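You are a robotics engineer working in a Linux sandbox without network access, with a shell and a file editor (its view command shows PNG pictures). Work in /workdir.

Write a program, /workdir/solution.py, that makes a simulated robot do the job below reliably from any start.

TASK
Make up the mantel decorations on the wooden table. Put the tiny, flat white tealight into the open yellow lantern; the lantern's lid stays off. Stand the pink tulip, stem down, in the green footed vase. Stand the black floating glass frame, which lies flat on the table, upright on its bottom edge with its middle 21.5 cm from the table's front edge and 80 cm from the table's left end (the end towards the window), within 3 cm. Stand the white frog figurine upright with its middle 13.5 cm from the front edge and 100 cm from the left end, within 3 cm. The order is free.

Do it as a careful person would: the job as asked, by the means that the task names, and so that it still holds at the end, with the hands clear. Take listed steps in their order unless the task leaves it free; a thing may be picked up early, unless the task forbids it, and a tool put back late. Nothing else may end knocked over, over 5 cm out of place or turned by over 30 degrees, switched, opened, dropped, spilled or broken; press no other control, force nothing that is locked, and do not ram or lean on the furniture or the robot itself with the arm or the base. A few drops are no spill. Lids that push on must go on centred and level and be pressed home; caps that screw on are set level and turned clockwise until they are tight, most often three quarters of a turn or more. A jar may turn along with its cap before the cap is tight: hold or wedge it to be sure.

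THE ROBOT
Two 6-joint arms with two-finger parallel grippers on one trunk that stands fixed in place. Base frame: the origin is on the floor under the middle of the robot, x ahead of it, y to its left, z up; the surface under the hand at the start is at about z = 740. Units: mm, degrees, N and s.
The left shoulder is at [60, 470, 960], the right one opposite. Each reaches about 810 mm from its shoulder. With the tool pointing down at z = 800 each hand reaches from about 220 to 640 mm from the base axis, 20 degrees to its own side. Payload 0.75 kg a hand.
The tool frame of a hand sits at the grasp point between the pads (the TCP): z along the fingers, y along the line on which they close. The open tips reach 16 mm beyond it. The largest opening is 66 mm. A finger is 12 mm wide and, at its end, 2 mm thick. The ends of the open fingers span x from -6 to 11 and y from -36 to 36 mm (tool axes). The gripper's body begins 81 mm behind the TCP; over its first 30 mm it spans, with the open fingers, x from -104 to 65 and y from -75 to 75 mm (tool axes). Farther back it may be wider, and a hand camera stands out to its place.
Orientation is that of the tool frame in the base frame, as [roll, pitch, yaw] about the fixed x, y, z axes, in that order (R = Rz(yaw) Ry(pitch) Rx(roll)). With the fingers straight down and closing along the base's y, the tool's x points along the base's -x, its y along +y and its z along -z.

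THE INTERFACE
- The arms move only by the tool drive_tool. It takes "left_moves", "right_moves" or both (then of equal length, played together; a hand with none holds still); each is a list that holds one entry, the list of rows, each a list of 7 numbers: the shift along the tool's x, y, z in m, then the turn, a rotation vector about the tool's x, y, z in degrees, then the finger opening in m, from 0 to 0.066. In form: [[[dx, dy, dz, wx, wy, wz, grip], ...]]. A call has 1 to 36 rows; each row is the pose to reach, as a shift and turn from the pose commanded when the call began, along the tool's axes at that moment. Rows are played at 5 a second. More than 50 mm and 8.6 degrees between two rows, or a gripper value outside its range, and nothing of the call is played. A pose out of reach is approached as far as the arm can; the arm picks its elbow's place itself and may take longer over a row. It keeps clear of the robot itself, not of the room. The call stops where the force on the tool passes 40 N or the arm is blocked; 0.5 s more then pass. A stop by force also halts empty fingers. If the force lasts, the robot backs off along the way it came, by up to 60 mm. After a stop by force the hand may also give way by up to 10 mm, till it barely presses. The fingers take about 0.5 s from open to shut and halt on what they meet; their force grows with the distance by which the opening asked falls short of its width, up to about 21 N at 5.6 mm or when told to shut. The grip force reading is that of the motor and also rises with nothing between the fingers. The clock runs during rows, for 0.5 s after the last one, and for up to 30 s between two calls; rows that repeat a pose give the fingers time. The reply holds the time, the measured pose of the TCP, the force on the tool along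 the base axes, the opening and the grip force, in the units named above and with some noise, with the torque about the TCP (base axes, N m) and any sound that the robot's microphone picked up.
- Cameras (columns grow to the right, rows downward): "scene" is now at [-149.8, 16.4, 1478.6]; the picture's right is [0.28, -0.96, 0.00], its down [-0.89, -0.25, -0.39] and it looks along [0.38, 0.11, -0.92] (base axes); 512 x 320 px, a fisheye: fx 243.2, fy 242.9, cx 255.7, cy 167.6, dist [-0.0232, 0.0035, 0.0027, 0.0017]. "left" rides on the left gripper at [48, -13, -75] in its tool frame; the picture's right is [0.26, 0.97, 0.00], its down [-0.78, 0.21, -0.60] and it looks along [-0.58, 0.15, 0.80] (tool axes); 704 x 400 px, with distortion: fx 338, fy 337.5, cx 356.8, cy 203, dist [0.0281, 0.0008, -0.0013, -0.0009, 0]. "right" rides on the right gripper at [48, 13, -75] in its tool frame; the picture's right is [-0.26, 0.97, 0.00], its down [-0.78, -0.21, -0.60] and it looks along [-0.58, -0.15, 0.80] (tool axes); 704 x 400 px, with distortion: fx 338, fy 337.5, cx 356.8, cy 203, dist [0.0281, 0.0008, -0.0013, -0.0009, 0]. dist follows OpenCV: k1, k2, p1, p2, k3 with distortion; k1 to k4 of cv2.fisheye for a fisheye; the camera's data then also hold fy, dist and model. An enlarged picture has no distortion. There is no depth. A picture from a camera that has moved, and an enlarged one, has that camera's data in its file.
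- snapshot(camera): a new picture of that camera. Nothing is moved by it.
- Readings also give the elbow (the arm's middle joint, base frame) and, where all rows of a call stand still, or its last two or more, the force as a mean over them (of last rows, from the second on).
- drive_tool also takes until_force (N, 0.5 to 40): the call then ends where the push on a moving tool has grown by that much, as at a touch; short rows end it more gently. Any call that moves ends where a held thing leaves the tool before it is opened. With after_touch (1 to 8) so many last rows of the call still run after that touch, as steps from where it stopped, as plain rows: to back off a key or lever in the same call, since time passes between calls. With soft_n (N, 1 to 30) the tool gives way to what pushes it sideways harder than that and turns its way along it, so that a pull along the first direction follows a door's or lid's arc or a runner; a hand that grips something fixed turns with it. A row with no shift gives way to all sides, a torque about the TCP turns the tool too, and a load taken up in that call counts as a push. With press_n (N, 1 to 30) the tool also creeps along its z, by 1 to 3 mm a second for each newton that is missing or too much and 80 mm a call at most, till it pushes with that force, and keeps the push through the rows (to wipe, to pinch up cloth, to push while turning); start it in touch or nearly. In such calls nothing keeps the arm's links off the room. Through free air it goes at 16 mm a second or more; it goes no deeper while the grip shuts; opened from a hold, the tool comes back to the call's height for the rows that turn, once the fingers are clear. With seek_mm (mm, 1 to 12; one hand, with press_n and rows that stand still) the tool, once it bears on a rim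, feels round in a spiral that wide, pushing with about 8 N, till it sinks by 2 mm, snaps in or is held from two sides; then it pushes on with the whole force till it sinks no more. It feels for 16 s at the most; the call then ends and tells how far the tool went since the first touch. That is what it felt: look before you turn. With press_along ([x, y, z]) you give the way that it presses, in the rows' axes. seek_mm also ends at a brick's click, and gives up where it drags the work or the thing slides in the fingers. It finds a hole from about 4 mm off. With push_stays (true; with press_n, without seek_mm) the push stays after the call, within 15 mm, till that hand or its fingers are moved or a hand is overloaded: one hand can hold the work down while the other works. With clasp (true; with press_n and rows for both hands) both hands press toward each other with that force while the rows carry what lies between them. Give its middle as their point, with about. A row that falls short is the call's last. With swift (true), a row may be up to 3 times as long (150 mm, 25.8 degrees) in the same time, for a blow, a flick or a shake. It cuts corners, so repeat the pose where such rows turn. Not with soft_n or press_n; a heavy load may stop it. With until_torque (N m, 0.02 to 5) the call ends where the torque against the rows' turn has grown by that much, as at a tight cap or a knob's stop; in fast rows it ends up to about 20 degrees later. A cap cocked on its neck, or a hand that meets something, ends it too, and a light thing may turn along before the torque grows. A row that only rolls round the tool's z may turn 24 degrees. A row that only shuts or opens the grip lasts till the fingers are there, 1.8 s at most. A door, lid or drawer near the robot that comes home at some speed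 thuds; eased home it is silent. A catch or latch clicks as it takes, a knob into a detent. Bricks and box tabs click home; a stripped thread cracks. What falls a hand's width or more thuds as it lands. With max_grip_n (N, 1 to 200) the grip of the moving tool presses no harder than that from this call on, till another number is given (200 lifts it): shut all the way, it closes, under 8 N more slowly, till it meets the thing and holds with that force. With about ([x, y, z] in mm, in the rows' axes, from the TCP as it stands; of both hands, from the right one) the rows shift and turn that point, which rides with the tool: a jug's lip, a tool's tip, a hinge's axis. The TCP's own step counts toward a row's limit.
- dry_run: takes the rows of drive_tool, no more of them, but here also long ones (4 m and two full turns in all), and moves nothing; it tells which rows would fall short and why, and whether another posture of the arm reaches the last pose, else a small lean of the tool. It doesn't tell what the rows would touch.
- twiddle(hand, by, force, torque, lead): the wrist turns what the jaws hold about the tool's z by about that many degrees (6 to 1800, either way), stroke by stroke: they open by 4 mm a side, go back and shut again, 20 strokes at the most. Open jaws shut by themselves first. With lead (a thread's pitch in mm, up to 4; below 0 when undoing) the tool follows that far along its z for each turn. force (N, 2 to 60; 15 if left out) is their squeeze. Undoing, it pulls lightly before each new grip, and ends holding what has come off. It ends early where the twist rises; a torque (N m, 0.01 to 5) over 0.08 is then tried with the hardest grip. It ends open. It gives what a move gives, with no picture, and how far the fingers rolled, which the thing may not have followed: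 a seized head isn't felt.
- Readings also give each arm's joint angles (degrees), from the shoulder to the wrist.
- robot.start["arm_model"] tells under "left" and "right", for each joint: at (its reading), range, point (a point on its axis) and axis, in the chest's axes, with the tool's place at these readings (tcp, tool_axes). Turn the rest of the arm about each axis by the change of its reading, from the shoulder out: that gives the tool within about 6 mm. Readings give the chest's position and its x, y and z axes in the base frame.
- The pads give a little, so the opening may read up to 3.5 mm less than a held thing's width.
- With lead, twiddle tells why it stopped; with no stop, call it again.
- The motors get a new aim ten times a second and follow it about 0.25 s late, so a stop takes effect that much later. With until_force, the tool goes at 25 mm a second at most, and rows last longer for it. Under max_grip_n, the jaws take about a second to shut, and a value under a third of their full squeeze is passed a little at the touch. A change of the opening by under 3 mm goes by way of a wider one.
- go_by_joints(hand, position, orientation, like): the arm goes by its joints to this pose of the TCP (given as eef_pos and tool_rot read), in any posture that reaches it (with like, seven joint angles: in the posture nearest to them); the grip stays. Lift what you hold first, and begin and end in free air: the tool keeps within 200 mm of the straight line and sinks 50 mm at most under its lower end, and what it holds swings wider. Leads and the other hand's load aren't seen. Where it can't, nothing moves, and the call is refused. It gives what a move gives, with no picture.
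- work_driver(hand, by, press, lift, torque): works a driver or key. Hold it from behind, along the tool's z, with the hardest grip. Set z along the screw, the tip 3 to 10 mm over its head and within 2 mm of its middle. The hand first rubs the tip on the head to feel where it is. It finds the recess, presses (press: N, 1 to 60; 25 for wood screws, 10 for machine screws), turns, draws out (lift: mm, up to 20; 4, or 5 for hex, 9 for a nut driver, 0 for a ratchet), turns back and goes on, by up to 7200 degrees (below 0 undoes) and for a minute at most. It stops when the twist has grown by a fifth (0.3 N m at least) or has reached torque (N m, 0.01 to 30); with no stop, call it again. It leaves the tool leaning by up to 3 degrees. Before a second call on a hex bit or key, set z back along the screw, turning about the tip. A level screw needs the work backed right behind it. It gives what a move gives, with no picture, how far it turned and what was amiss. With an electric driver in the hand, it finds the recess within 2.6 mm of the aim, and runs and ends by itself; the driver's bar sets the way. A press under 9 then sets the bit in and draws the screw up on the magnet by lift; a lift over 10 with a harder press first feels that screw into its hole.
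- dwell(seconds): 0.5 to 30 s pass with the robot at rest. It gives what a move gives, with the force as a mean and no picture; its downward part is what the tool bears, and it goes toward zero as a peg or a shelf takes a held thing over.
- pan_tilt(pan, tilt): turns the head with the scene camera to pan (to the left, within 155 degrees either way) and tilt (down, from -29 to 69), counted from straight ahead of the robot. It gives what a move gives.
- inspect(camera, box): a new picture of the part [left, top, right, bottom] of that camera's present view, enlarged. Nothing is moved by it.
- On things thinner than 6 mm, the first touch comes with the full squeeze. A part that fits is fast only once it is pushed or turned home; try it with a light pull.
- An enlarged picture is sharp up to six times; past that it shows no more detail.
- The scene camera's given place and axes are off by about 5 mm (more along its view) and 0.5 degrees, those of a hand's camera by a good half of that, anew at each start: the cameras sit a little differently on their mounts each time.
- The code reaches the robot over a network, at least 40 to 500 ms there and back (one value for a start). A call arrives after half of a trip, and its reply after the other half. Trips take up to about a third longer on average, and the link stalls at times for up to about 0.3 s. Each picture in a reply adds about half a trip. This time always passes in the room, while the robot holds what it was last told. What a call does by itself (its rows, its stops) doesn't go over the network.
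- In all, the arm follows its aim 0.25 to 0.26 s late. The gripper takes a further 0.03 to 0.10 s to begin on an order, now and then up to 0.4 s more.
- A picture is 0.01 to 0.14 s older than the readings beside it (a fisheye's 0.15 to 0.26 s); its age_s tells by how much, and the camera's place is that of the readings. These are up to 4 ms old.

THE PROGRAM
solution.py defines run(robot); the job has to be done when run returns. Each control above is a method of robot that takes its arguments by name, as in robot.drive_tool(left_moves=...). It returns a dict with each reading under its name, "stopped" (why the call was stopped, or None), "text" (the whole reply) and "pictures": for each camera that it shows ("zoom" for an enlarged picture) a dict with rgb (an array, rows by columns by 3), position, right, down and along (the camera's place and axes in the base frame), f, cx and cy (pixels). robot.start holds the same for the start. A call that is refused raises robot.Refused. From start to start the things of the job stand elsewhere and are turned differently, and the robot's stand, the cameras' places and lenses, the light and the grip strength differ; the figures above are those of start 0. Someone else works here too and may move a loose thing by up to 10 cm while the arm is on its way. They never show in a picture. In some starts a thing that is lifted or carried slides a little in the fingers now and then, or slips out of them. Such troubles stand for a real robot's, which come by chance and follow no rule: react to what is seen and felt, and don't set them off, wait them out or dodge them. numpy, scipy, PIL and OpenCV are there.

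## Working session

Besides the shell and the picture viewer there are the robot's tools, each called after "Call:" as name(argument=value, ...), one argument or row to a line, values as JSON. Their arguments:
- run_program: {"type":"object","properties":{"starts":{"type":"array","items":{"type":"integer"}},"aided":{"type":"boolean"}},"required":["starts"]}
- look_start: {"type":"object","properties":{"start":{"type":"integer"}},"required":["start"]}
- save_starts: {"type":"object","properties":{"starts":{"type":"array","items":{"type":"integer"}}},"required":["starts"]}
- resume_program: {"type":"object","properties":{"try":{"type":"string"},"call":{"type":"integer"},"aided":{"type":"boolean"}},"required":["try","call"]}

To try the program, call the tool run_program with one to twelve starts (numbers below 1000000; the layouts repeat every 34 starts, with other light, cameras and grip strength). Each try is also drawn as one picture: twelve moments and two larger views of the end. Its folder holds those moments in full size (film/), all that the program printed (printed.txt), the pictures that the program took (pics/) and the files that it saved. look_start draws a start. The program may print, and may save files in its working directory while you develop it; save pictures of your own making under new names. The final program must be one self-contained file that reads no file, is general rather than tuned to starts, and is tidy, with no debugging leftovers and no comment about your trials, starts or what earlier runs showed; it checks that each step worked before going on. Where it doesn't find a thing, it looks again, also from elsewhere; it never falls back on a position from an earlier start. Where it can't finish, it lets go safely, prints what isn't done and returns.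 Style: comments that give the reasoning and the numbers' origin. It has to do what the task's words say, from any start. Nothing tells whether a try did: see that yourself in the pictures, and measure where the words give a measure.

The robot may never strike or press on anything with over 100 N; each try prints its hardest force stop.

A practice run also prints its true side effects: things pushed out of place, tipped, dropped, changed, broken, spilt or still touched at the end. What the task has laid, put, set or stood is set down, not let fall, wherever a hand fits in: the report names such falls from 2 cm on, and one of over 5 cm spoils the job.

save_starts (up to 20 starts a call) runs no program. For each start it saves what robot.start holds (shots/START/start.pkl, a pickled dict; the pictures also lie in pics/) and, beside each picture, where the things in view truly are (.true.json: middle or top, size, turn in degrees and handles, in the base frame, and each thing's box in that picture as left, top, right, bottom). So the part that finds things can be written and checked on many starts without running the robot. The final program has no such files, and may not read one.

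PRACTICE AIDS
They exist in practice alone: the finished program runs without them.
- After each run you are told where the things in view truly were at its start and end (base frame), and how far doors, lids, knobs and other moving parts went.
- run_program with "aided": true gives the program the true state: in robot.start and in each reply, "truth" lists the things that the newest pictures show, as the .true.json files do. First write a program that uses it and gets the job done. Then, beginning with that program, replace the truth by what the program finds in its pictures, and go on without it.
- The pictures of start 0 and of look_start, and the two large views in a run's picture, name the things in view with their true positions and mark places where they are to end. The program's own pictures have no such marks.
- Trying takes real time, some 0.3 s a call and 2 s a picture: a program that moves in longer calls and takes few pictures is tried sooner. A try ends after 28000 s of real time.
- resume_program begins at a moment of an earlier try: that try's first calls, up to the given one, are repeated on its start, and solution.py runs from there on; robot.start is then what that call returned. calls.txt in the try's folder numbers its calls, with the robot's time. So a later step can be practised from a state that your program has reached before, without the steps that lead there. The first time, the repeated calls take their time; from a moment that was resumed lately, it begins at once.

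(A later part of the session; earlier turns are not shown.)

```bash
cd /workdir && cat src/b_shapes.py src/c_seeing.py
```

```text
# ------------------------------------------------------------------ shapes

def spread_on_sphere(count):
    """Evenly spread unit vectors (a Fibonacci spiral), 3 % long so that their hull fits the ball."""
    z = 1 - (2 * np.arange(count) + 1) / count
    around = np.arange(count) * np.pi * (3 - np.sqrt(5))
    return 1.03 * np.c_[np.sqrt(1 - z ** 2) * np.cos(around), np.sqrt(1 - z ** 2) * np.sin(around), z]


SPHERE = spread_on_sphere(40)
CIRCLE = np.array([rot_z(a)[:, 0] for a in range(0, 360, 10)])


def box(x, y, z):
    """The eight corners of a box with these ranges."""
    return np.array([[a, b, c] for a in x for b in y for c in z], float)


def skin(corners, spacing):
    """Points about `spacing` apart on the faces of a solid whose corners are ordered as in box."""
    grid = corners.reshape(2, 2, 2, 3)
    for axis in range(3):
        near, far = grid.take([0], axis), grid.take([1], axis)
        count = int(np.linalg.norm(far - near, axis=-1).max() / spacing) + 2
        grid = np.concatenate([near + t * (far - near) for t in np.linspace(0, 1, count)], axis)
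    outer = np.ones(grid.shape[:3], bool)
    outer[1:-1, 1:-1, 1:-1] = False
    return grid[outer]


class Shape:
    """A thing's form in its own axes: convex parts, each a colour (or None) and corner points.

    `rests` are its poses on a level surface at the origin. `girth` is half its usual thickness.
    """

    is_round = False

    def __init__(self, parts, rests, girth):
        self.parts, self.rests, self.girth = parts, rests, girth
        self.points = np.concatenate([points for _, points in parts])
        self.reach = lengths(self.points).max()
        self.colours = sorted({colour for colour, _ in parts if colour})
        # About 120 probes inside the coloured parts, shared out by size, serve the coarse search.
        rng = np.random.default_rng(0)
        sizes = np.array([np.sort(np.ptp(p, axis=0))[1:].prod() * bool(c) for c, p in parts])
        self.probes = []
        for (colour, points), count in zip(parts, np.ceil(120 * sizes / sizes.sum()).astype(int)):
            a, b = rng.choice(points, (2, count))
            inner = 0.85 * (a + rng.random((count, 1)) * (b - a)) + 0.15 * points.mean(0)
            self.probes += [(colour, point) for point in inner]


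class Turned(Shape):
    """A shell that is round about z, from its outline of (radius, height) and its wall thickness."""

    is_round = True

    def __init__(self, colour, outline, wall=0.0, bare=0):
        """The first `bare` stretches of the outline do not have the colour."""
        self.outline, self.wall = np.array(outline, float), wall
        self.radius, self.height = self.outline.max(0)
        rings = [CIRCLE * r + UP * z for r, z in self.outline]
        parts = [(colour if n >= bare else None, np.r_[a, b]) for n, (a, b) in enumerate(zip(rings, rings[1:]))]
        super().__init__(parts, [Pose(np.zeros(3))], self.radius)

    def distance(self, points):
        flat = np.c_[np.hypot(points[:, 0], points[:, 1]), points[:, 2]]
        inside = flat[:, 0] < np.interp(flat[:, 1], self.outline[:, 1], self.outline[:, 0])
        return to_segments(flat, self.outline[:-1], self.outline[1:])[0].min(0) - self.wall * inside


class Limbs(Shape):
    """Chains of balls (x, y, z, radius), each chain with a colour and a flattening along z."""

    def __init__(self, chains, rests, girth):
        links = [(colour, flat, a, b) for colour, flat, balls in chains for a, b in zip(balls, balls[1:])]
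        self.starts, self.ends = (np.array([link[n] for link in links], float) for n in (2, 3))
        super().__init__([(colour, np.concatenate([SPHERE * [1, 1, flat] * r + centre for *centre, r in pair]))
                          for colour, flat, *pair in links], rests, girth)

    def distance(self, points):
        gap, along = to_segments(points, self.starts[:, :3], self.ends[:, :3])
        return (gap - self.starts[:, 3:] - along * (self.ends - self.starts)[:, 3:]).min(0)


class PictureFrame(Shape):
    """x runs across, y to the top edge and z out of the face; the origin is the middle."""

    HALF = np.array([83.5, 114.0, 15.5])
    RAIL = 17.0
    GLASS = 1.5   # the front pane's face
    FLAT = Pose(UP * HALF[2], rot_z(-90))
    STANDING = Pose(UP * HALF[1], rot_y(-90) @ rot_z(-90))

    def __init__(self):
        x, y, z = self.HALF
        rails = [box((s * x, s * (x - self.RAIL)), (-y, y), (-z, z)) for s in (1, -1)]
        rails += [box((-x, x), (s * y, s * (y - self.RAIL)), (-z, z)) for s in (1, -1)]
        # The photo's green field lies below its sky: that tells the bottom edge from the top.
        super().__init__([("black", skin(rail, 32)) for rail in rails]
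                         + [("green", box((-48, 48), (-45, 5), (0, 1))), (None, box((-x, x), (-y, y), (0, 1)))],
                         [self.FLAT, self.STANDING], 40)

    def distance(self, points):
        return to_box(points, -self.HALF, self.HALF)


# All sizes are in mm, measured on the things themselves in calibrated pictures.
LANTERN = Turned("yellow", [(52, 0), (55.5, 6), (56, 215)], wall=6)
LID = Turned("yellow", [(57, 0), (57, 10), (44, 36), (15, 55), (15, 80), (0, 96)])
VASE = Turned("green", [(42, 0), (42, 10), (32, 25), (44, 50), (53, 80), (49, 110), (33, 140), (29, 155),
                        (35, 176)], wall=4)
VASE_FLOOR = 25.0   # inside, above the table
TEALIGHT = Turned("white", [(19, 0), (19, 14), (0, 14)], bare=1)   # the metal cup mirrors the wood
FRAME = PictureFrame()

# The origin is the middle of the bloom, and x runs from the stem to it. Lying on its bloom and
# the stem's end, the tulip slopes by 3 degrees.
STEM_END = np.array([-236.0, 2.0, 0.0])
STEM = [(-234, 2, 0, 2.7), (-196, -3.5, 0, 2.7), (-156, -7, 0, 2.7), (-120, -7.7, 0, 2.7), (-80, -5, 0, 2.7),
        (-24, 0.5, 0, 2.7)]
PETALS = ("pink", 1, [(-14, 0.5, 0, 10), (-3, 0, 0, 15), (14, 0, 0, 13.5)])
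BLOOM = Limbs([PETALS], [], 15)
TULIP = Limbs([("green", 1, STEM),
               ("green", 0.25, [(-132, -10, 0, 1), (-84, -15, 0, 7), (-35, -22.5, 0, 1)]),
               ("green", 0.25, [(-110, -4, 0, 1), (-72, 6, 0, 6), (-35, 21, 0, 1)]),
               PETALS],
              [Pose(UP * 15, rot_y(-3) @ rot_x(side)) for side in (0, 180)], 15)

# The origin is on the table under the middle of the frog, which looks along -x.
FROG_HEAD = np.array([8.0, 15.0, 76.0])
FROG = Limbs([("white", 1, [(1, 12, 32, 28), (7, 17, 53, 21), (5, 15, 80, 19)]),
              ("white", 1, [(-2, 27, 88, 7), (-2, 27, 93, 7)]),
              ("white", 1, [(7, 30, 45, 10), (7, 34, 31, 13)]),
              ("white", 1, [(-8, 21, 17, 17), (-17, 51, 13, 12), (-28, 26, 10, 8), (-27, -19, 6, 8)]),
              ("white", 1, [(11, -24, 15, 12), (12, -53, 10, 7), (9, -48, 65, 8), (22, -49, 68, 5)]),
              ("white", 1, [(10, -4, 52, 11), (13, -42, 40, 6)])],
             [Pose(np.zeros(3))], 45)

# A finger's sections as (z, inner face, outer face, half width), the faces counted from the
# half opening; then the gripper's rail, hand camera, side block, motor and wrist. Tool axes.
FINGER_SECTIONS = [(16, 0, 2, 5), (0, 0.5, 8, 10), (-20, 2.5, 17, 17), (-48, 6, 27, 28), (-78, 7, 27, 21)]
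FINGER = [np.concatenate([box((-w, w), (inner, outer), [z]) for z, inner, outer, w in pair])
          for pair in zip(FINGER_SECTIONS, FINGER_SECTIONS[1:])]
GRIPPER = [box((-22, 17), (-76, 76), (-100, -75)), box((17, 62), (-24, 24), (-100, -70)),
           box((-112, -60), (-22, 22), (-135, -95)), box((-60, 15), (-22, 22), (-135, -95)),
           box((-35, 35), (-35, 35), (-215, -135))]
HAND_CAMERA = np.array([48.0, 0.0, -75.0])
FINGERTIP = 16.0     # beyond the TCP
LINK_RADIUS = 38.0   # of the forearm and the upper arm
PLATE = np.array([(-200.0, -610, 600), (178, 610, 830)])   # the robot's base plate, in the base frame


def both_fingers(points, opening):
    one = points + [0, opening / 2, 0]
    return [one, one * [1, -1, 1]]


def arm_parts(arm, fingers_only=False):
    """The convex parts of an arm as it stands, in the base frame."""
    elbow, wrist, tcp, axes = chain(arm.side, arm.q)
    tool = Pose(tcp, axes)
    parts = [tool.apply(finger) for part in FINGER for finger in both_fingers(part, arm.width)]
    if not fingers_only:
        joints = [SPHERE * (LINK_RADIUS + 8) + joint for joint in (shoulder(arm.side), elbow, wrist)]
        parts += [tool.apply(part) for part in GRIPPER] + [np.r_[a, b] for a, b in zip(joints, joints[1:])]
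    return parts


# ------------------------------------------------------------------ seeing

def silhouette(view, parts, margin=0):
    """The window of a picture that some convex parts (in pixels) cover, and their mask in it."""
    every = np.concatenate(parts)
    size = np.array(view.rgb.shape[1::-1])
    low = np.clip(np.floor(every.min(0)) - margin, 0, size - 1).astype(int)
    high = np.clip(np.ceil(every.max(0)) + margin + 1, low + 1, size).astype(int)
    mask = np.zeros((high - low)[::-1], np.uint8)
    for part in parts:   # in sixteenths of a pixel
        cv2.fillConvexPoly(mask, cv2.convexHull(np.round((part - low) * 16).astype(np.int32)), 1, cv2.LINE_8, 4)
    return (slice(low[1], high[1]), slice(low[0], high[0])), mask


def cover(view, parts, grow):
    """Mask of the whole picture for convex parts in the base frame, grown by some pixels."""
    covered = np.zeros(view.rgb.shape[:2], np.uint8)
    ahead = [part[view.depth(part) > 5] for part in parts]
    pixels = [view.pixels(part) for part in ahead if len(part) > 2]
    if pixels:
        window, mask = silhouette(view, pixels)
        covered[window] = mask
    return cv2.dilate(covered, np.ones((2 * grow + 1,) * 2, np.uint8)) > 0


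def log_colour(rgb):
    """Red over green, green over blue, and brightness, as logarithms: shade changes only the last."""
    r, g, b = cv2.split(np.log(cv2.GaussianBlur(rgb.astype(np.float32), (0, 0), 0.7) + 4))
    return np.dstack([r - g, g - b, (r + g + b) / 3])


def colour_votes(colour, tone):
    """From -1 (surely not that colour) to 1, for log colours less the wood's.

    Against the wood, yellow is (+0.1, +1.0), green (-0.45, +0.5), pink (+0.65, -0.4) and
    white (-0.18, -0.24) under any light. Each limit lies about half way.
    """
    red, blue, light = cv2.split(tone)
    margins = {"yellow": [(blue - 0.45) / 0.2, (red + 0.27) / 0.08],
               "green": [(-0.25 - red) / 0.1, (blue + 0.05) / 0.1],
               "pink": [(red - 0.3) / 0.15, (-0.12 - blue) / 0.1],
               "white": [(-0.12 - blue) / 0.06, (-0.04 - red) / 0.05, (red + 0.3) / 0.05, (blue + 0.45) / 0.08,
                         (light + 0.8) / 0.2],
               "black": [(-0.65 - light) / 0.25]}[colour]
    return np.clip(np.minimum.reduce(margins), -1, 1)


class Look:
    """A view with its colours told against the table's wood, and the robot's place in it."""

    def __init__(self, view, wood, robot_parts):
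        """`wood` is the camera's last log colour of the table, in case this view shows too little."""
        self.view = view
        self.robot = cover(view, robot_parts, 4)
        self.blank = view.rgb.max(2) == 0
        colours = log_colour(view.rgb)
        red, blue, _ = cv2.split(colours)
        wooden = (abs(red - 0.2) < 0.14) & (abs(blue - 0.25) < 0.13) & ~self.robot
        self.wood = np.median(colours[wooden], axis=0) if wood is None or wooden.mean() > 0.15 else wood
        self.tone = colours - self.wood

    def votes(self, shape, others):
        """A map of votes for each of a shape's colours, with 0 where nothing can be told.

        Other things may hide the shape, and they account for their own colours and for white
        (their gloss). The robot accounts for black and white.
        """
        screens = [(self.robot, ["black"])]
        screens += [(cover(self.view, thing.parts(), 2), thing.shape.colours) for thing in others]
        maps = {}
        for colour in shape.colours:
            votes = maps[colour] = colour_votes(colour, self.tone)
            votes[self.blank] = 0
            for screen, colours in screens:
                votes[screen] = 0 if colour in [*colours, "white"] else np.maximum(votes[screen], 0)
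        return maps


class Match(NamedTuple):
    """How a pose fits the pictures."""

    pose: Pose
    score: float    # votes within the outline, in square mm
    seen: float     # share of the thing that is in sight, in the best view
    purity: float   # share of that which has the right colour
    spill: float    # share of a band round the outline that has the colour too

    @property
    def good(self):
        return self.seen > 0.25 and self.purity > 0.72 and self.spill < 0.3


class Fitter:
    """Fits a shape's outline to the colours in some looks."""

    CELL = 4.0   # of the coarse search, in mm: under the thickness of the tulip's stem

    def __init__(self, shape, looks, others):
        self.shape = shape
        self.sources = [(look.view, look.votes(shape, others)) for look in looks]
        self.cuts = np.cumsum([len(points) for _, points in shape.parts])[:-1]

    def _outlines(self, pose, band=0.0):
        """For each view and colour: the votes near the outline, its mask, and mm per pixel."""
        points = pose.apply(self.shape.points)
        for view, maps in self.sources:
            depth = view.depth(points)
            if depth.min() < 15:   # beside or behind the lens
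                continue
            pixel = depth.mean() / view.focal[0]
            parts = np.split(view.pixels(points), self.cuts)
            for colour, votes in maps.items():
                own = [part for part, (tint, _) in zip(parts, self.shape.parts) if tint == colour]
                window, mask = silhouette(view, own, int(band / pixel))
                yield votes[window], mask, pixel

    def score(self, pose):
        return sum(cv2.mean(votes, mask)[0] * cv2.countNonZero(mask) * pixel ** 2
                   for votes, mask, pixel in self._outlines(pose))

    def judge(self, pose):
        agree, clash, spilt, around = np.full(4, 1e-6)
        for votes, mask, pixel in self._outlines(pose, band=10):
            gap = cv2.distanceTransform(1 - mask, cv2.DIST_L2, 3) * pixel
            inside, band = votes[mask > 0] * pixel ** 2, votes[(gap > 3) & (gap < 10)] * pixel ** 2
            agree += inside[inside > 0].sum()
            clash -= inside[inside < 0].sum()
            spilt += band[band > 0].sum()
            around += np.abs(band).sum()
        seen = 0.0
        for view, maps in self.sources:
            points = pose.apply([point for _, point in self.shape.probes])
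            pixels = np.round(view.pixels(points)).astype(int)
            seen = max(seen, np.mean([shown and maps[colour][v, u] != 0 for (colour, _), (u, v), shown
                                      in zip(self.shape.probes, pixels, view.shows(points))]))
        return Match(pose, agree - clash, seen, agree / (agree + clash), spilt / around)

    def polish(self, pose, moves, about=None, steps=(6, 1.5)):
        """The best pose nearby. Each row of `moves` is a shift and turn worth about 1 mm."""
        def at(x):
            change = x @ moves
            return pose.turned(turn(change[3:]), about).shifted(change[:3])

        x = np.zeros(len(moves))
        for step in steps:   # the small pull towards the start keeps what is not seen from drifting
            x = minimize(lambda x: 0.5 * norm(x) - self.score(at(x)), x, method="Nelder-Mead",
                         options={"initial_simplex": x + np.r_[[0 * x], step * np.eye(len(x))],
                                  "xatol": step / 8, "fatol": np.inf, "maxfev": 50 * len(x)}).x
        return self.judge(at(x))

    def settle(self, pose):
        """Polish a pose by sliding and turning it on the table."""
        moves = np.eye(6)[[0, 1, 5]] * [[1], [1], [np.degrees(1 / self.shape.reach)]]
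        return self.polish(pose, moves[:2] if self.shape.is_round else moves)

    def sweep(self, low, high, count=3):
        """Try every resting pose in a stretch of the table, coarsely; the best few, polished."""
        pad = int(self.shape.reach / self.CELL) + 2
        size = ((high - low) / self.CELL).astype(int)
        cells = (np.mgrid[-pad:size[0] + pad, -pad:size[1] + pad].reshape(2, -1).T) * self.CELL + low
        layers = {}

        def layer(colour, height):
            """Votes on a level plane, less their surroundings', so that wide patches count little."""
            if (colour, height) not in layers:
                points = np.c_[cells, np.full(len(cells), TABLE_Z + height)]
                total = sum(sample(maps[colour], view.pixels(points).reshape(*(size + 2 * pad), 2))
                            * (view.depth(points) > 15).reshape(size + 2 * pad) for view, maps in self.sources)
                wide = cv2.GaussianBlur(np.maximum(total, 0), (0, 0), self.shape.girth / self.CELL)
                layers[colour, height] = total - wide
            return layers[colour, height]

        best, which, tried = np.full(size, -np.inf), np.zeros(size, int), []
        stride = np.degrees(2.5 * self.CELL / self.shape.reach)
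        for rest in self.shape.rests:
            for yaw in [0] if self.shape.is_round else np.arange(0, 360, stride):
                pose = Pose(UP * TABLE_Z, rot_z(yaw)) @ rest
                total = np.zeros(size, np.float32)
                for (colour, _), (x, y, z) in zip(self.shape.probes, pose.apply([p for _, p in self.shape.probes])):
                    i, j = round(x / self.CELL) + pad, round(y / self.CELL) + pad
                    total += layer(colour, 7 * round((z - TABLE_Z) / 7))[i:i + size[0], j:j + size[1]]
                which[total > best] = len(tried)
                best = np.maximum(best, total)
                tried.append(pose)
        matches = []
        while len(matches) < count and best.max() > 0:
            i, j = np.unravel_index(best.argmax(), size)
            matches.append(self.settle(tried[which[i, j]].shifted(at_height(low + self.CELL * np.array([i, j]), 0))))
            best[max(i - 12, 0):i + 13, max(j - 12, 0):j + 13] = 0
        return matches


def first_step(look, hidden, start, length, width):
    """How far from a pose, along its x, the tone first steps all across a width (y); and how sharply.

    The step is taken over 4 mm and averaged across what shows of the width, 21 cm at the least.
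    So grain and single things stay under 0.07, while the table's edges reach 0.2.
    """
    grid = np.mgrid[:length, :width:3, :1].reshape(3, -1).T
    pixels = look.view.pixels(start.apply(grid)).reshape(length, -1, 2)
    strip, shown = sample(look.tone, pixels), sample(np.float32(~hidden), pixels) > 0.99
    both = shown[:-4] & shown[4:]
    steps = np.clip((strip[:-4] - strip[4:]) * [2, 2, 1], -0.3, 0.3) * both[..., None]
    size = lengths(steps.sum(1)) / np.maximum(both.sum(1), 70)
    if size.max() < 0.11:
        return None, 0
    rows = np.flatnonzero(size > 0.11)[0] + np.arange(-1, 6)
    weights = size.take(rows, mode="clip") ** 2
    return rows @ weights / weights.sum() + 2, weights.sum()


def find_table(look):
    """The pose of the table's front left corner (x inwards, y to the left), from a mosaic.

    Both edges are sought outwards from the middle of the top. Beyond the front edge lies the
    darker wood of the rim; where the table stands close, the robot's plate hides all but its ends.
    """
    def grown(mask):
        return cv2.dilate(np.uint8(mask | look.robot | look.blank), np.ones((5, 5))) > 0

    middle = Pose(np.array([540, 400, TABLE_Z]), rot_z(90))
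    vessels = np.maximum(colour_votes("yellow", look.tone), colour_votes("green", look.tone)) > 0
    to_end, _ = first_step(look, grown(vessels), middle, 540, 220)
    if to_end is None:
        raise Trouble("the table's left end was not seen")
    end = middle.apply([to_end, 110, 0])
    red, blue, _ = cv2.split(look.tone)
    not_wood = grown((red < -0.13) | (red > 0.3) | (blue < -0.16) | (blue > 0.4))
    # The table stands square to the robot, but the calibration may turn the map by a degree.
    starts = [Pose(end, rot_z(180 + yaw)) @ Pose(np.array([0, 8.0, 0])) for yaw in np.arange(-2, 2.01, 0.1)]
    start, to_front, _ = max(((start, *first_step(look, not_wood, start, 270, 1700)) for start in starts),
                             key=lambda found: found[2])
    if to_front is None:
        raise Trouble("the table's front edge was not seen")
    # The rim is rounded and turns dark some 8 mm down, which from the head looks 5 mm nearer.
    return start @ Pose(np.array([to_front - 5, -8, 0]), rot_z(180))


class Thing:
    def __init__(self, name, shape):
        self.name, self.shape = name, shape
        self.pose = None      # None while its place is not known
        self.seen = False     # whether the last look at it bore the pose out
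        self.resting = True   # on the table; if not, it is in a hand or in its vessel

    def parts(self):
        return [self.pose.apply(points) for _, points in self.shape.parts]

    def points(self):
        return self.pose.apply(self.shape.points)


def nearest_rest(thing):
    """The pose of rest on the table that is nearest to the thing's pose."""
    rest = max(thing.shape.rests, key=lambda rest: rest.axes[2] @ thing.pose.axes[2])
    turned = thing.pose.axes @ rest.axes.T
    yaw = 0 if thing.shape.is_round else heading([turned[0, 0] + turned[1, 1], turned[1, 0] - turned[0, 1]])
    return Pose(at_height(thing.pose.position, TABLE_Z), rot_z(yaw)) @ rest


class Scene:
    """Where the table and the things are, kept up to date by looking."""

    def __init__(self, eyes):
        self.eyes, self.arms = eyes, eyes.arms
        self.wood = {}
        # The big ones come first: once placed, they account for their pixels.
        self.things = [Thing("lantern", LANTERN), Thing("lid", LID), Thing("vase", VASE), Thing("frame", FRAME),
                       Thing("frog", FROG), Thing("tulip", TULIP), Thing("tealight", TEALIGHT)]
        self.lantern, _, self.vase, self.frame, self.frog, self.tulip, self.tealight = self.things
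        self.table = find_table(self.by_head(mosaic(eyes.tiles)))

    def _look(self, camera, view, robot_parts):
        look = Look(view, self.wood.get(camera), robot_parts)
        self.wood[camera] = look.wood
        return look

    def by_head(self, view):
        parts = [part for arm in self.arms.values() for part in arm_parts(arm)]
        return self._look("scene", view, parts + [box(*PLATE.T)])

    def by_hand(self, arm):
        return self._look(arm.side, self.eyes.hand(arm), arm_parts(arm, fingers_only=True) + [skin(box(*PLATE.T), 60)])

    def on_table(self, depth, from_left):
        return self.table.apply([depth, -from_left, 0])

    def known(self):
        return [thing for thing in self.things if thing.pose is not None]

    def fitter(self, thing, looks, shape=None):
        return Fitter(shape or thing.shape, looks, [other for other in self.known() if other is not thing])

    def update(self, thing, looks):
        """Find a thing on the table in these looks, first where it was, then anywhere."""
        fitter, matches, gone = self.fitter(thing, looks), [], False
        thing.seen = False
        if thing.pose is not None:
            before = fitter.judge(thing.pose)
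            if before.seen < 0.25:   # hidden: nothing speaks against its place
                return
            matches, gone = [fitter.settle(thing.pose)], before.seen > 0.4 and before.purity < 0.5
        if not any(match.good and match.purity > 0.82 for match in matches):
            corners = np.array([self.on_table(-10, 1600), self.on_table(430, 0)])[:, :2]
            matches += fitter.sweep(corners.min(0), corners.max(0))
        matches = [match for match in matches if match.good]
        if matches:
            thing.pose, thing.seen = max(matches, key=lambda m: m.score * (1 - 2 * m.spill)).pose, True
        elif gone:
            thing.pose = None

    def look_round(self, points, arm=None, radius=260):
        """Look at some points and the things within a radius of them, by the head and perhaps a hand."""
        points = np.atleast_2d(points)
        near = [thing for thing in self.known() if thing.resting
                and lengths((points - thing.pose.position)[:, :2]).min() < radius]
        shown = np.concatenate([points] + [thing.points() for thing in near])
        looks = [self.by_head(self.eyes.zoom(np.r_[shown + [60, 60, 0], shown - [60, 60, 0]]))]
        looks += [self.by_hand(arm)] if arm else []
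        for thing in self.things:
            if thing in near or thing.pose is None:
                self.update(thing, looks)
        return looks

    def look_everywhere(self):
        looks = [self.by_head(mosaic(self.eyes.scan()))]
        for thing in self.things:
            if thing.resting:
                self.update(thing, looks)

    def fit_held_tulip(self, arm, looks):
        """How the tulip sits in the fingers: it can pivot between the pads, and slide along them."""
        fitter, (tcp, axes) = self.fitter(self.tulip, looks), arm.pose
        pivoted = [self.tulip.pose.turned(turn(axes[:, 1] * angle), tcp) for angle in np.arange(-90, 91, 1.5)]
        still = np.zeros(3)   # 0.4 degrees are 1 mm at the middle of the stem
        moves = np.array([np.r_[axes[:, 0], still], np.r_[axes[:, 2], still], np.r_[axes[:, 1] / 4, still],
                          np.r_[still, 0.4 * axes[:, 1]], np.r_[still, 0.4 * axes[:, 2]]])
        starts = [self.tulip.pose, max(pivoted, key=fitter.score)]
        return max((fitter.polish(pose, moves, tcp) for pose in starts), key=lambda match: match.score)

    def tulip_in_vase(self):
        """Whether the bloom shows over the vase, at its distance from the floor of it."""
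        floor = self.vase.pose.position + UP * VASE_FLOOR
        upright = Pose(floor - UP * STEM_END[0], rot_y(-90))
        neck = floor + UP * 60   # it leans on the neck and the foot slides the other way
        fitter = self.fitter(self.tulip, self.look_round([upright.position], radius=60), BLOOM)
        leans = [upright.turned(turn((a, b, 0)), neck) for a in range(-24, 25, 4) for b in range(-24, 25, 4)]
        match = fitter.polish(max(leans, key=fitter.score), np.eye(6)[3:5] * 0.3, neck)
        if match.good:
            self.tulip.pose = match.pose
        return match.good

    def tealight_in_lantern(self, look):
        """Whether, seen from above, a disc of nearly the tealight's size hides the yellow floor."""
        grid = np.mgrid[-50:51, -50:51].reshape(2, -1).T
        points = self.lantern.pose.position + np.c_[grid, np.full(len(grid), 20)]
        pale = np.where(look.robot, np.float32(0), -colour_votes("yellow", look.tone))
        floor = sample(pale, look.view.pixels(points).reshape(101, 101, 2))
        disc = cv2.getStructuringElement(cv2.MORPH_ELLIPSE, (31, 31)).astype(np.float32)
        share = cv2.filter2D(floor, -1, disc / disc.sum()).ravel()
        return share[lengths(grid) < 35].max() > 0.8
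```

```bash
cd /workdir && cat src/d_room.py src/e_plans.py
```

```text
# ---------------------------------------------------------------- planning

# The back of the table belongs to other things, which the cameras do not follow. These boxes
# keep the hands off them: (mm from the front edge), (mm from the left end), height.
KEEP_OUT = [((294, 900), (450, 508), 88),       # cream candle
            ((315, 900), (330, 490), 122),      # green candle, and both flames
            ((305, 900), (0, 260), 160),        # clock
            ((340, 900), (1050, 1250), 235),    # wooden frame
            ((270, 900), (1280, 1800), 40),     # sponge
            ((410, 900), (1480, 1800), 150),    # printer
            ((480, 900), (0, 1800), 250),       # bottle and photo stand
            ((600, 900), (0, 1800), 1500),      # shelf
            ((-600, 900), (-600, -200), 1500)]  # wall with the window
ROOMY = 18.0      # a gap that needs no bettering: the hand strays by a few mm when it goes slowly
TIGHT = 3.0       # the least gap that is accepted
OPEN_AIR = 45.0   # from this gap on, the hand may swing and go fast
STEP = 16.0       # between the poses of a way that are checked
FINGER_SKIN = np.unique(np.concatenate([skin(part, 11) for part in FINGER]).round(), axis=0)
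GRIPPER_SKIN = np.concatenate([skin(part, 18) for part in GRIPPER])


class Way(NamedTuple):
    """A way between a pose of the tool and open air."""

    pose: Pose
    path: list   # joint angles, from the pose outwards in steps of STEP
    gap: float
    merit: float


class Mover:
    """Plans for one arm, with its fingers at an opening and perhaps a load held with some grasp."""

    def __init__(self, scene, side, opening, spared=(), load=None, grasp=None):
        """Close in, the table and the `spared` things may be touched: by the load if there is one."""
        self.scene, self.side, self.spared, self.load = scene, side, spared, load
        self.body = np.concatenate([*both_fingers(FINGER_SKIN, opening), GRIPPER_SKIN])
        self.first_free = 10 + len(self.body) if load else 0   # of the points in `gaps`
        if load:
            self.body = np.concatenate([self.body, grasp.local(load.shape.points[::3])])

    def gaps(self, q):
        """The least distances (mm, up to 60) of arm and load: to what they must not touch, and to all."""
        elbow, wrist, tcp, axes = chain(self.side, q)
        links = elbow + np.outer(np.arange(10) / 9, wrist - elbow)
        points = np.concatenate([links, Pose(tcp, axes).apply(self.body)])
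        radii = np.r_[[LINK_RADIUS] * 10, np.zeros(len(self.body))]
        hard, soft = [60.0], [(points[:, 2] - radii).min() - TABLE_Z]
        for thing in self.scene.known():
            near = np.flatnonzero(lengths(points - thing.pose.position) - radii < thing.shape.reach + 60)
            if len(near) and thing is not self.load:
                gap = thing.shape.distance(thing.pose.local(points[near])) - radii[near]
                soft.append(gap.min())
                hard.append(gap[near < self.first_free].min(initial=60) if thing in self.spared else gap.min())
        on_table = self.scene.table.local(points) * [1, -1, 1]
        extent = np.array([(min(column) - 100, max(column) + 100) for column in on_table[::8].T.tolist()]).T
        for depth, from_left, height in KEEP_OUT:
            low, high = np.array([depth, from_left, (-100, height)], float).T
            if np.all(low < extent[1]) and np.all(high > extent[0]):
                hard.append((to_box(on_table, low, high) - radii).min())
        # The robot itself: upper arm, forearm, both pedestals and the head's mast. Its own
        # parts move together, so half the gap will do.
        posts = np.array([shoulder("left"), shoulder("right"), (-170, 0, 1500)])
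        gap = to_segments(points[10:][self.body[:, 2] > -135][::2], np.array([elbow, elbow, *posts]),
                          np.array([shoulder(self.side), wrist, *posts * [1, 1, 0]]))[0]
        hard.append(2 * (gap.min(1) - [60, 40, 90, 90, 90]).min())
        # The robot guards its plate by its readings, which are up to 10 mm off there.
        hard.append((to_box(points, *PLATE) - radii).min() - 10)
        return min(hard), min(hard + soft)

    def out_from(self, q, direction):
        """The way from the joint angles q towards open air, as far as the arm reaches.

        Fingers that straddle a thing, or point down, first draw back along themselves.
        """
        start = pose = Pose(*forward(self.side, q))
        drawing = start.axes[2, 2] < -0.7 or self.spared and not self.load
        path, gap, free = [q], 60.0, self.gaps(q)[1]
        while free < OPEN_AIR and len(path) < 28:
            pose = backed_off(pose, STEP) if drawing and len(path) == 1 else pose.shifted(direction * STEP)
            step = straight(self.side, path[-1], *pose)
            if step is None:
                break
            path.append(step[-1])
            here, free = self.gaps(step[-1])
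            gap = min(gap, here)
        return Way(start, path, gap, min(gap, ROOMY) - (OPEN_AIR - min(free, OPEN_AIR)) / 3)

    def best_out(self, q, directions=None, enough=ROOMY):
        """Of the ways out, the best: upwards, back along the fingers, or up and towards the robot."""
        tcp, axes = forward(self.side, q)
        homewards = unit((shoulder(self.side) - tcp) * [1, 1, 0])
        best = None
        for direction in directions or (UP, -axes[:, 2], unit(UP - [0.3, 0, 0]), unit(UP + 0.4 * homewards)):
            way = self.out_from(q, direction)
            if best is None or way.merit > best.merit + 0.5:
                best = way
            if best.merit >= enough - 0.5:
                break
        return best

    def best_way(self, options, directions=None):
        """The best way to any of the (tool pose, cost in mm of gap) on offer; None if all are too tight."""
        ranked = []
        for pose, cost in options:
            q = inverse(self.side, *pose, PARK)
            if q is not None:
                gap = min(self.gaps(q)[0], ROOMY)
                if gap >= TIGHT:
                    ranked.append((gap, cost + posture_cost(q), q))
        best = None
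        for gap, cost, q in sorted(ranked, key=lambda entry: entry[1] - entry[0]):
            if best is not None and gap - cost <= best.merit:
                break
            way = self.best_out(q, directions, gap)
            way = way._replace(gap=min(way.gap, gap), merit=min(way.merit, gap) - cost)
            if way.gap >= TIGHT and (best is None or way.merit > best.merit):
                best = way
        return best

    def trace(self, q, poses):
        """The joint path from q straight through some tool poses, and its least gap; or None."""
        path = [q]
        for pose in poses:
            step = straight(self.side, path[-1], *pose)
            if step is None:
                return None
            path += step
        return path, min(self.gaps(q)[0] for q in path[1:])

    def route(self, start, goal):
        """A joint path through open air: direct, with the arm raised, or by a detour."""
        need = min(28.0, self.gaps(start)[1] - 2, self.gaps(goal)[1] - 2)
        rng = np.random.default_rng(0)
        lift = np.array([0, -1.0, 0, 0, 0, 0])   # at the shoulder: up and back
        detours = [[start + a * lift, goal + b * lift] for a, b in
                   ((0, 0), (10, 0), (0, 10), (10, 10), (25, 10), (10, 25), (25, 25))]
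        detours += [[start + a * lift, PARK, goal + a * lift] for a in (0, 10, 25)]
        detours += [[start + a * lift, (start + goal) / 2 + 15 * lift + rng.normal(0, 25, 6), goal + b * lift]
                    for a, b in rng.choice([0, 10, 25], (200, 2))]
        for detour in detours:
            stops = [start, *np.clip(detour, JOINT_RANGE[:, 0] + 5, JOINT_RANGE[:, 1] - 5), goal]
            path = [q for a, b in zip(stops, stops[1:]) for q in joint_line(a, b, 2.0)]
            if all(self.gaps(q)[1] >= need for q in path[4::5] + path):
                return path
        raise Trouble(f"the {self.side} arm finds no free route")


def backed_off(pose, distance):
    return pose.shifted(-distance * pose.axes[:, 2])


def posture_cost(q):
    """In mm of gap: for a twisted wrist, a joint near its stop, and a straight elbow or wrist."""
    to_stop = np.minimum(q - JOINT_RANGE[:, 0], JOINT_RANGE[:, 1] - q).min()
    return (0.012 * np.abs(q[3:] - [0, 50, 0]).sum() + 0.5 * max(0, 14 - to_stop)
            + 0.3 * max(0, 40 - q[2]) + 0.3 * max(0, 20 - abs(q[4])))


# The task's places: mm from the front edge and from the left end.
FRAME_PLACE = (215, 800)
FROG_PLACE = (135, 1000)
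BLOOM_OPENING = 44.0   # 7 mm on each side of the bloom


class NoRoom(Trouble):
    """No grasp leaves the hand enough room."""


class Pick(NamedTuple):
    """How to take a thing up."""

    side: str
    grasp: Pose      # of the tool, in the thing's frame
    opening: float   # to come in with
    way: Way
    merit: float


def sides_by_nearness(thing):
    return sorted(MIRROR, key=lambda side: norm(shoulder(side) - thing.pose.position))


def choose_pick(scene, thing, opening, grasp_sets, placing):
    """The pick with the most room both for taking a thing and for what follows.

    `grasp_sets` holds (cost, grasps), cheapest first; the grasps of a set are alike for what
    follows, and placing(side, pick) gives the merit of that, or None.
    """
    # Where the thing lies close to another, no way of placing it has more room than that.
    hope = min([ROOMY] + [other.shape.distance(other.pose.local(thing.points())).min()
                          for other in scene.known() if other is not thing]) - 2
    best = None
    for rank, side in enumerate(sides_by_nearness(thing)):
        mover = Mover(scene, side, opening, [thing])
        for cost, grasps in grasp_sets:
            cost += 4 * rank
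            if best is not None and ROOMY - 2 + hope - cost <= best.merit:
                break
            way = mover.best_way([(thing.pose @ grasp, 0) for grasp in grasps])
            if way is None or best is not None and way.merit + hope - cost <= best.merit:
                continue
            pick = Pick(side, thing.pose.inverse() @ way.pose, opening, way, way.merit - cost)
            merit = placing(pick)
            if merit is not None and (best is None or pick.merit + merit > best.merit):
                best = pick._replace(merit=pick.merit + merit)
    if best is None:
        raise NoRoom(f"no hand has room to take the {thing.name} to its place")
    return best


def pinch(tips, axes):
    """The tool's pose with its fingertips' middle at a point."""
    return Pose(np.asarray(tips, float) - FINGERTIP * axes[:, 2], axes)


def corner_dip(lean):
    """How far a leaning fingertip's corner reaches past its middle; it is 10 to 12 mm wide."""
    return 6 * abs(np.sin(np.radians(lean)))


def tealight_pick(scene):
    """From above with the tips 3 mm off the table. A lean at the pick is the lean at the lantern."""
    grasp_sets = [(0.12 * abs(lean), [pinch(UP * (3 + corner_dip(lean)), rot_z(yaw) @ rot_y(lean) @ DOWN)
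                                      for yaw in range(0, 360, 15)])
                  for lean in (0, 10, -10, 20, -20, 30, -30)]

    def placing(pick):
        way = tealight_drop(scene, pick.side, pick.grasp)
        return way and way.merit

    return choose_pick(scene, scene.tealight, 56, grasp_sets, placing)


def tealight_drop(scene, side, grasp):
    """The hand does not fit into the lantern: the tealight goes level, as deep as the fingers go."""
    rim = scene.lantern.pose.position + UP * LANTERN.height
    options = [(Pose(rim - UP * depth, rot_z(spin)) @ grasp, 0.45 * (25 - depth))
               for depth in (25, 15, 5) for spin in range(0, 360, 15)]
    return Mover(scene, side, 2 * TEALIGHT.radius + 6, (), scene.tealight, grasp).best_way(options)


def tulip_pick(scene):
    """By the bloom: the stem below the leaves goes deep into the vase, and between them fingers catch.

    The tips go as far past the bloom's middle as the table allows, 11 mm at the most.
    """
    tulip = scene.tulip
    level = rot_z(heading(tulip.pose.axes[:, 0]))
    grasp_sets = []
    for along, lean, roll, flip in product((0, -7), (0, 10, -10, 20, -20, 30), (0, 8, -8, 15, -15), (0, 180)):
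        pose = pinch(tulip.pose.apply([along, 0, 0]), level @ rot_x(roll) @ rot_y(-lean) @ rot_z(flip) @ DOWN)
        lowest = min(pose.apply(finger)[:, 2].min() for finger in both_fingers(FINGER[0], BLOOM_OPENING))
        past = min(11, (lowest - TABLE_Z - 1.5) / -pose.axes[2, 2])
        if past > 5.5:
            grasp_sets.append((0.1 * abs(lean) + 0.25 * abs(roll) - 0.3 * along,
                               [tulip.pose.inverse() @ backed_off(pose, -past)]))

    def placing(pick):
        way = tulip_insertion(scene, pick.side, pick.grasp)
        return way and way.merit

    return choose_pick(scene, tulip, BLOOM_OPENING, sorted(grasp_sets, key=lambda entry: entry[0]), placing)


def tulip_insertion(scene, side, grasp):
    """Straight down till the stem's end is 2 mm over the vase's floor, the leaves centred in the neck."""
    floor = scene.vase.pose.position + UP * (VASE_FLOOR + 2)
    upright = Pose(np.array([0, 5, -STEM_END[0]]), rot_y(-90))
    releaser = Mover(scene, side, WIDE, [scene.tulip])
    sight = unit((floor - scene.eyes.whole.position) * [1, 1, 0])
    options = []
    for spin in range(0, 360, 10):
        pose = Pose(floor, rot_z(spin)) @ upright @ grasp
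        q = inverse(side, *pose, PARK)
        back = None if q is None else releaser.trace(q, [backed_off(pose, 70)])
        if back is not None and back[1] >= TIGHT:
            hiding = max(0, pose.axes[:, 2] @ sight - 0.75)   # the hand between the head and the stem
            options.append((pose, max(0, ROOMY - back[1]) + 20 * hiding))
    return Mover(scene, side, 30, [scene.vase], scene.tulip, grasp).best_way(options, [UP])


def stem_pick(scene):
    """By the bare stem, to lay the tulip elsewhere. It lies so low that the tips go to the table."""
    tulip = scene.tulip
    level = rot_z(heading(tulip.pose.axes[:, 0]))
    grasp_sets = []
    for along in (-150, -170, -190, -210):   # the nearer to the bloom, the better it is balanced
        spot = tulip.pose.apply([along, np.interp(along, *np.array(STEM).T[:2]), 0])
        for lean in (0, 15, -15, 30, 45):
            tips = at_height(spot, TABLE_Z + corner_dip(lean))
            grasp_sets.append((0.1 * abs(lean) + 0.08 * (-150 - along),
                               [tulip.pose.inverse() @ pinch(tips, level @ rot_y(-lean) @ rot_z(flip) @ DOWN)
                                for flip in (0, 180)]))
    berths = tulip_berths(scene, tulip.pose)

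    def placing(pick):
        way = tulip_laying(scene, pick.side, pick.grasp, berths)
        return way and way.merit

    return choose_pick(scene, tulip, 26, sorted(grasp_sets, key=lambda entry: entry[0]), placing)


def tulip_berths(scene, start):
    """Poses on the table in which the bloom can be taken with room to spare, each with its cost."""
    taker = Mover(scene, sides_by_nearness(scene.vase)[0], BLOOM_OPENING, [scene.tulip])
    lying = Pose(at_height(start.position, TABLE_Z), rot_z(heading(start.axes[:, 0]))).inverse() @ start
    spots = [Pose(scene.on_table(depth, from_left), rot_z(yaw)) for depth in range(40, 281, 40)
             for from_left in range(100, 1100, 50) for yaw in range(0, 360, 30)]
    berths = []
    for spot in spots:
        points = (spot @ lying).apply(TULIP.points[::8])
        if not 20 < scene.table.local(points)[:, 0].min() < scene.table.local(points)[:, 0].max() < 280:
            continue
        if any(thing.shape.distance(thing.pose.local(points)).min() < ROOMY
               for thing in scene.known() if thing is not scene.tulip):
            continue
        postures = [inverse(taker.side, *spot @ Pose(UP * 19, rot_z(flip) @ DOWN), PARK) for flip in (0, 180)]
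        room = max((min(taker.gaps(q)[0], 30) - posture_cost(q) for q in postures if q is not None), default=0)
        if room > 10:
            berths.append((spot @ lying, (30 - room) / 2 + 0.01 * norm(spot.position - start.position)))
    return sorted(berths, key=lambda berth: berth[1])[:60]


def tulip_laying(scene, side, grasp, berths):
    return Mover(scene, side, 26, (), scene.tulip, grasp).best_way([(pose @ grasp, cost) for pose, cost in berths])


def frame_pick(scene):
    """The top rail is pinched from the face's side, with one fingertip 2 mm off the glass."""
    x, y, _ = FRAME.HALF
    grasp_sets = [(0.1 * abs(lean) + 0.15 * abs(aside),
                   [pinch((aside, y - FRAME.RAIL / 2, FRAME.GLASS + 2 + corner_dip(lean)),
                          rot_y(lean) @ rot_z(flip) @ DOWN)])
                  for lean in (0, 10, -10, 20, -20, 30, -30) for aside in (0, 25, -25) for flip in (0, 180)]

    def placing(pick):
        carry = frame_carry(scene, pick.side, pick.grasp, pick.way.path[0], scene.frame.pose)
        return carry and carry.merit

    return choose_pick(scene, scene.frame, 40, sorted(grasp_sets, key=lambda entry: entry[0]), placing)


class Carry(NamedTuple):
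    """A low way for a held thing to just above its place, where it is to end, and the merit."""

    path: list
    goal: Pose
    merit: float


def best_carry(scene, side, thing, grasp, width, opening, q, options):
    """The best of (the thing's poses on its way, its goal, cost), which come cheapest first."""
    holder, releaser = Mover(scene, side, width, (), thing, grasp), Mover(scene, side, opening, [thing])
    best, hope = None, min(holder.gaps(q)[0], ROOMY) - 3
    for poses, goal, cost in options:
        if best is not None and hope - cost <= best.merit:
            break
        there = holder.trace(q, [pose @ grasp for pose in poses])
        if there is None or there[1] < TIGHT:
            continue
        away = releaser.trace(there[0][-1], [goal @ grasp, backed_off(goal @ grasp, 50)])
        if away is not None and away[1] >= TIGHT:
            merit = min(there[1], away[1], ROOMY) - cost - max(posture_cost(q) for q in there[0][::3])
            if best is None or merit > best.merit:
                best = Carry(there[0], goal, merit)
    return best


def frame_carry(scene, side, grasp, q, start):
    """Raise the frame about its bottom edge, then take it to its place 6 mm above the table.

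    Held by one rail, the frame can hang but not stick out level, so its bottom edge stays on
    the table up to 60 degrees. It slides along its own length only: a sideways drag would turn
    it in the fingers. Sliding keeps the wrist, which ends 22 cm before it, clear of the robot.
    """
    place = scene.on_table(*FRAME_PLACE)
    across, top = start.axes[:, 0], start.axes[:, 1]
    edge = start.apply(-FRAME.HALF * [0, 1, 1])
    ahead = np.cross(UP, across)
    raised = angle_between(ahead, top)
    wanted = float(np.clip((place - edge) @ ahead + FRAME.HALF[2], 0, 200)) * (raised < 60)
    options = []
    for slide in {wanted, wanted * 0.6, wanted * 0.3}:
        rise = [start.turned(turn(across * (90 - raised) * t), edge)
                .shifted(ahead * slide * t + UP * 6 * np.clip(3 * t - 2, 0, 1)) for t in np.arange(1, 10) / 9]
        for swing in (0, 15, -15, 30, -30):
            goal = Pose(place, scene.table.axes @ rot_z(swing)) @ FRAME.STANDING
            for height, cost in ((6, 0), (130, 8)):   # the second passes over the frog
                over = [pose.shifted(UP * (TABLE_Z + FRAME.HALF[1] + height - pose.position[2]))
                        for pose in (rise[-1], goal)]
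                options.append((rise + over + [goal.shifted(UP * 6)], goal,
                                cost + 0.25 * abs(swing) + 0.03 * (wanted - slide)))
    return best_carry(scene, side, scene.frame, grasp, FRAME.RAIL, 40, q, sorted(options, key=lambda o: o[2]))


def frog_pick(scene):
    """By the head, from its face to its back, which is over its centre of mass."""
    grasp_sets = [(0.15 * abs(lean) + 0.2 * abs(twist),
                   [Pose(FROG_HEAD, rot_z(twist) @ rot_x(lean) @ rot_z(flip) @ DOWN)])
                  for lean in (0, 15, -15, 30, -30) for twist in (0, 20, -20) for flip in (90, -90)]

    def placing(pick):
        carry = frog_carry(scene, pick.side, pick.grasp, pick.way.path[0], scene.frog.pose)
        return carry and carry.merit

    return choose_pick(scene, scene.frog, WIDE, sorted(grasp_sets, key=lambda entry: entry[0]), placing)


def frog_carry(scene, side, grasp, q, start):
    """Low over the table where the way is free, to end facing the front."""
    place = scene.on_table(*FROG_PLACE)
    options = []
    for yaw in {0, 30, -30, round(heading(scene.table.axes.T @ start.axes[:, 0]), -1)}:
        goal = Pose(place, scene.table.axes @ rot_z(yaw))
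        for height in (15, 60, 130, 260):
            over = [Pose(at_height(pose.position, TABLE_Z + height), pose.axes) for pose in (start, goal)]
            options.append((over + [goal.shifted(UP * 15)], goal, 0.04 * abs(yaw) + 0.08 * (height - 15)))
    return best_carry(scene, side, scene.frog, grasp, 40, WIDE, q, sorted(options, key=lambda o: o[2]))


def overhead(scene, side, point, height):
    """The way to where the hand camera is straight above a point and has it ahead of the fingers."""
    axes = [rot_z(spin) @ rot_y(15) @ DOWN for spin in range(0, 360, 30)]
    poses = [Pose(at_height(point, height), a) @ Pose(-HAND_CAMERA) for a in axes]
    return Mover(scene, side, WIDE).best_way([(pose, 0) for pose in poses], [UP])
```

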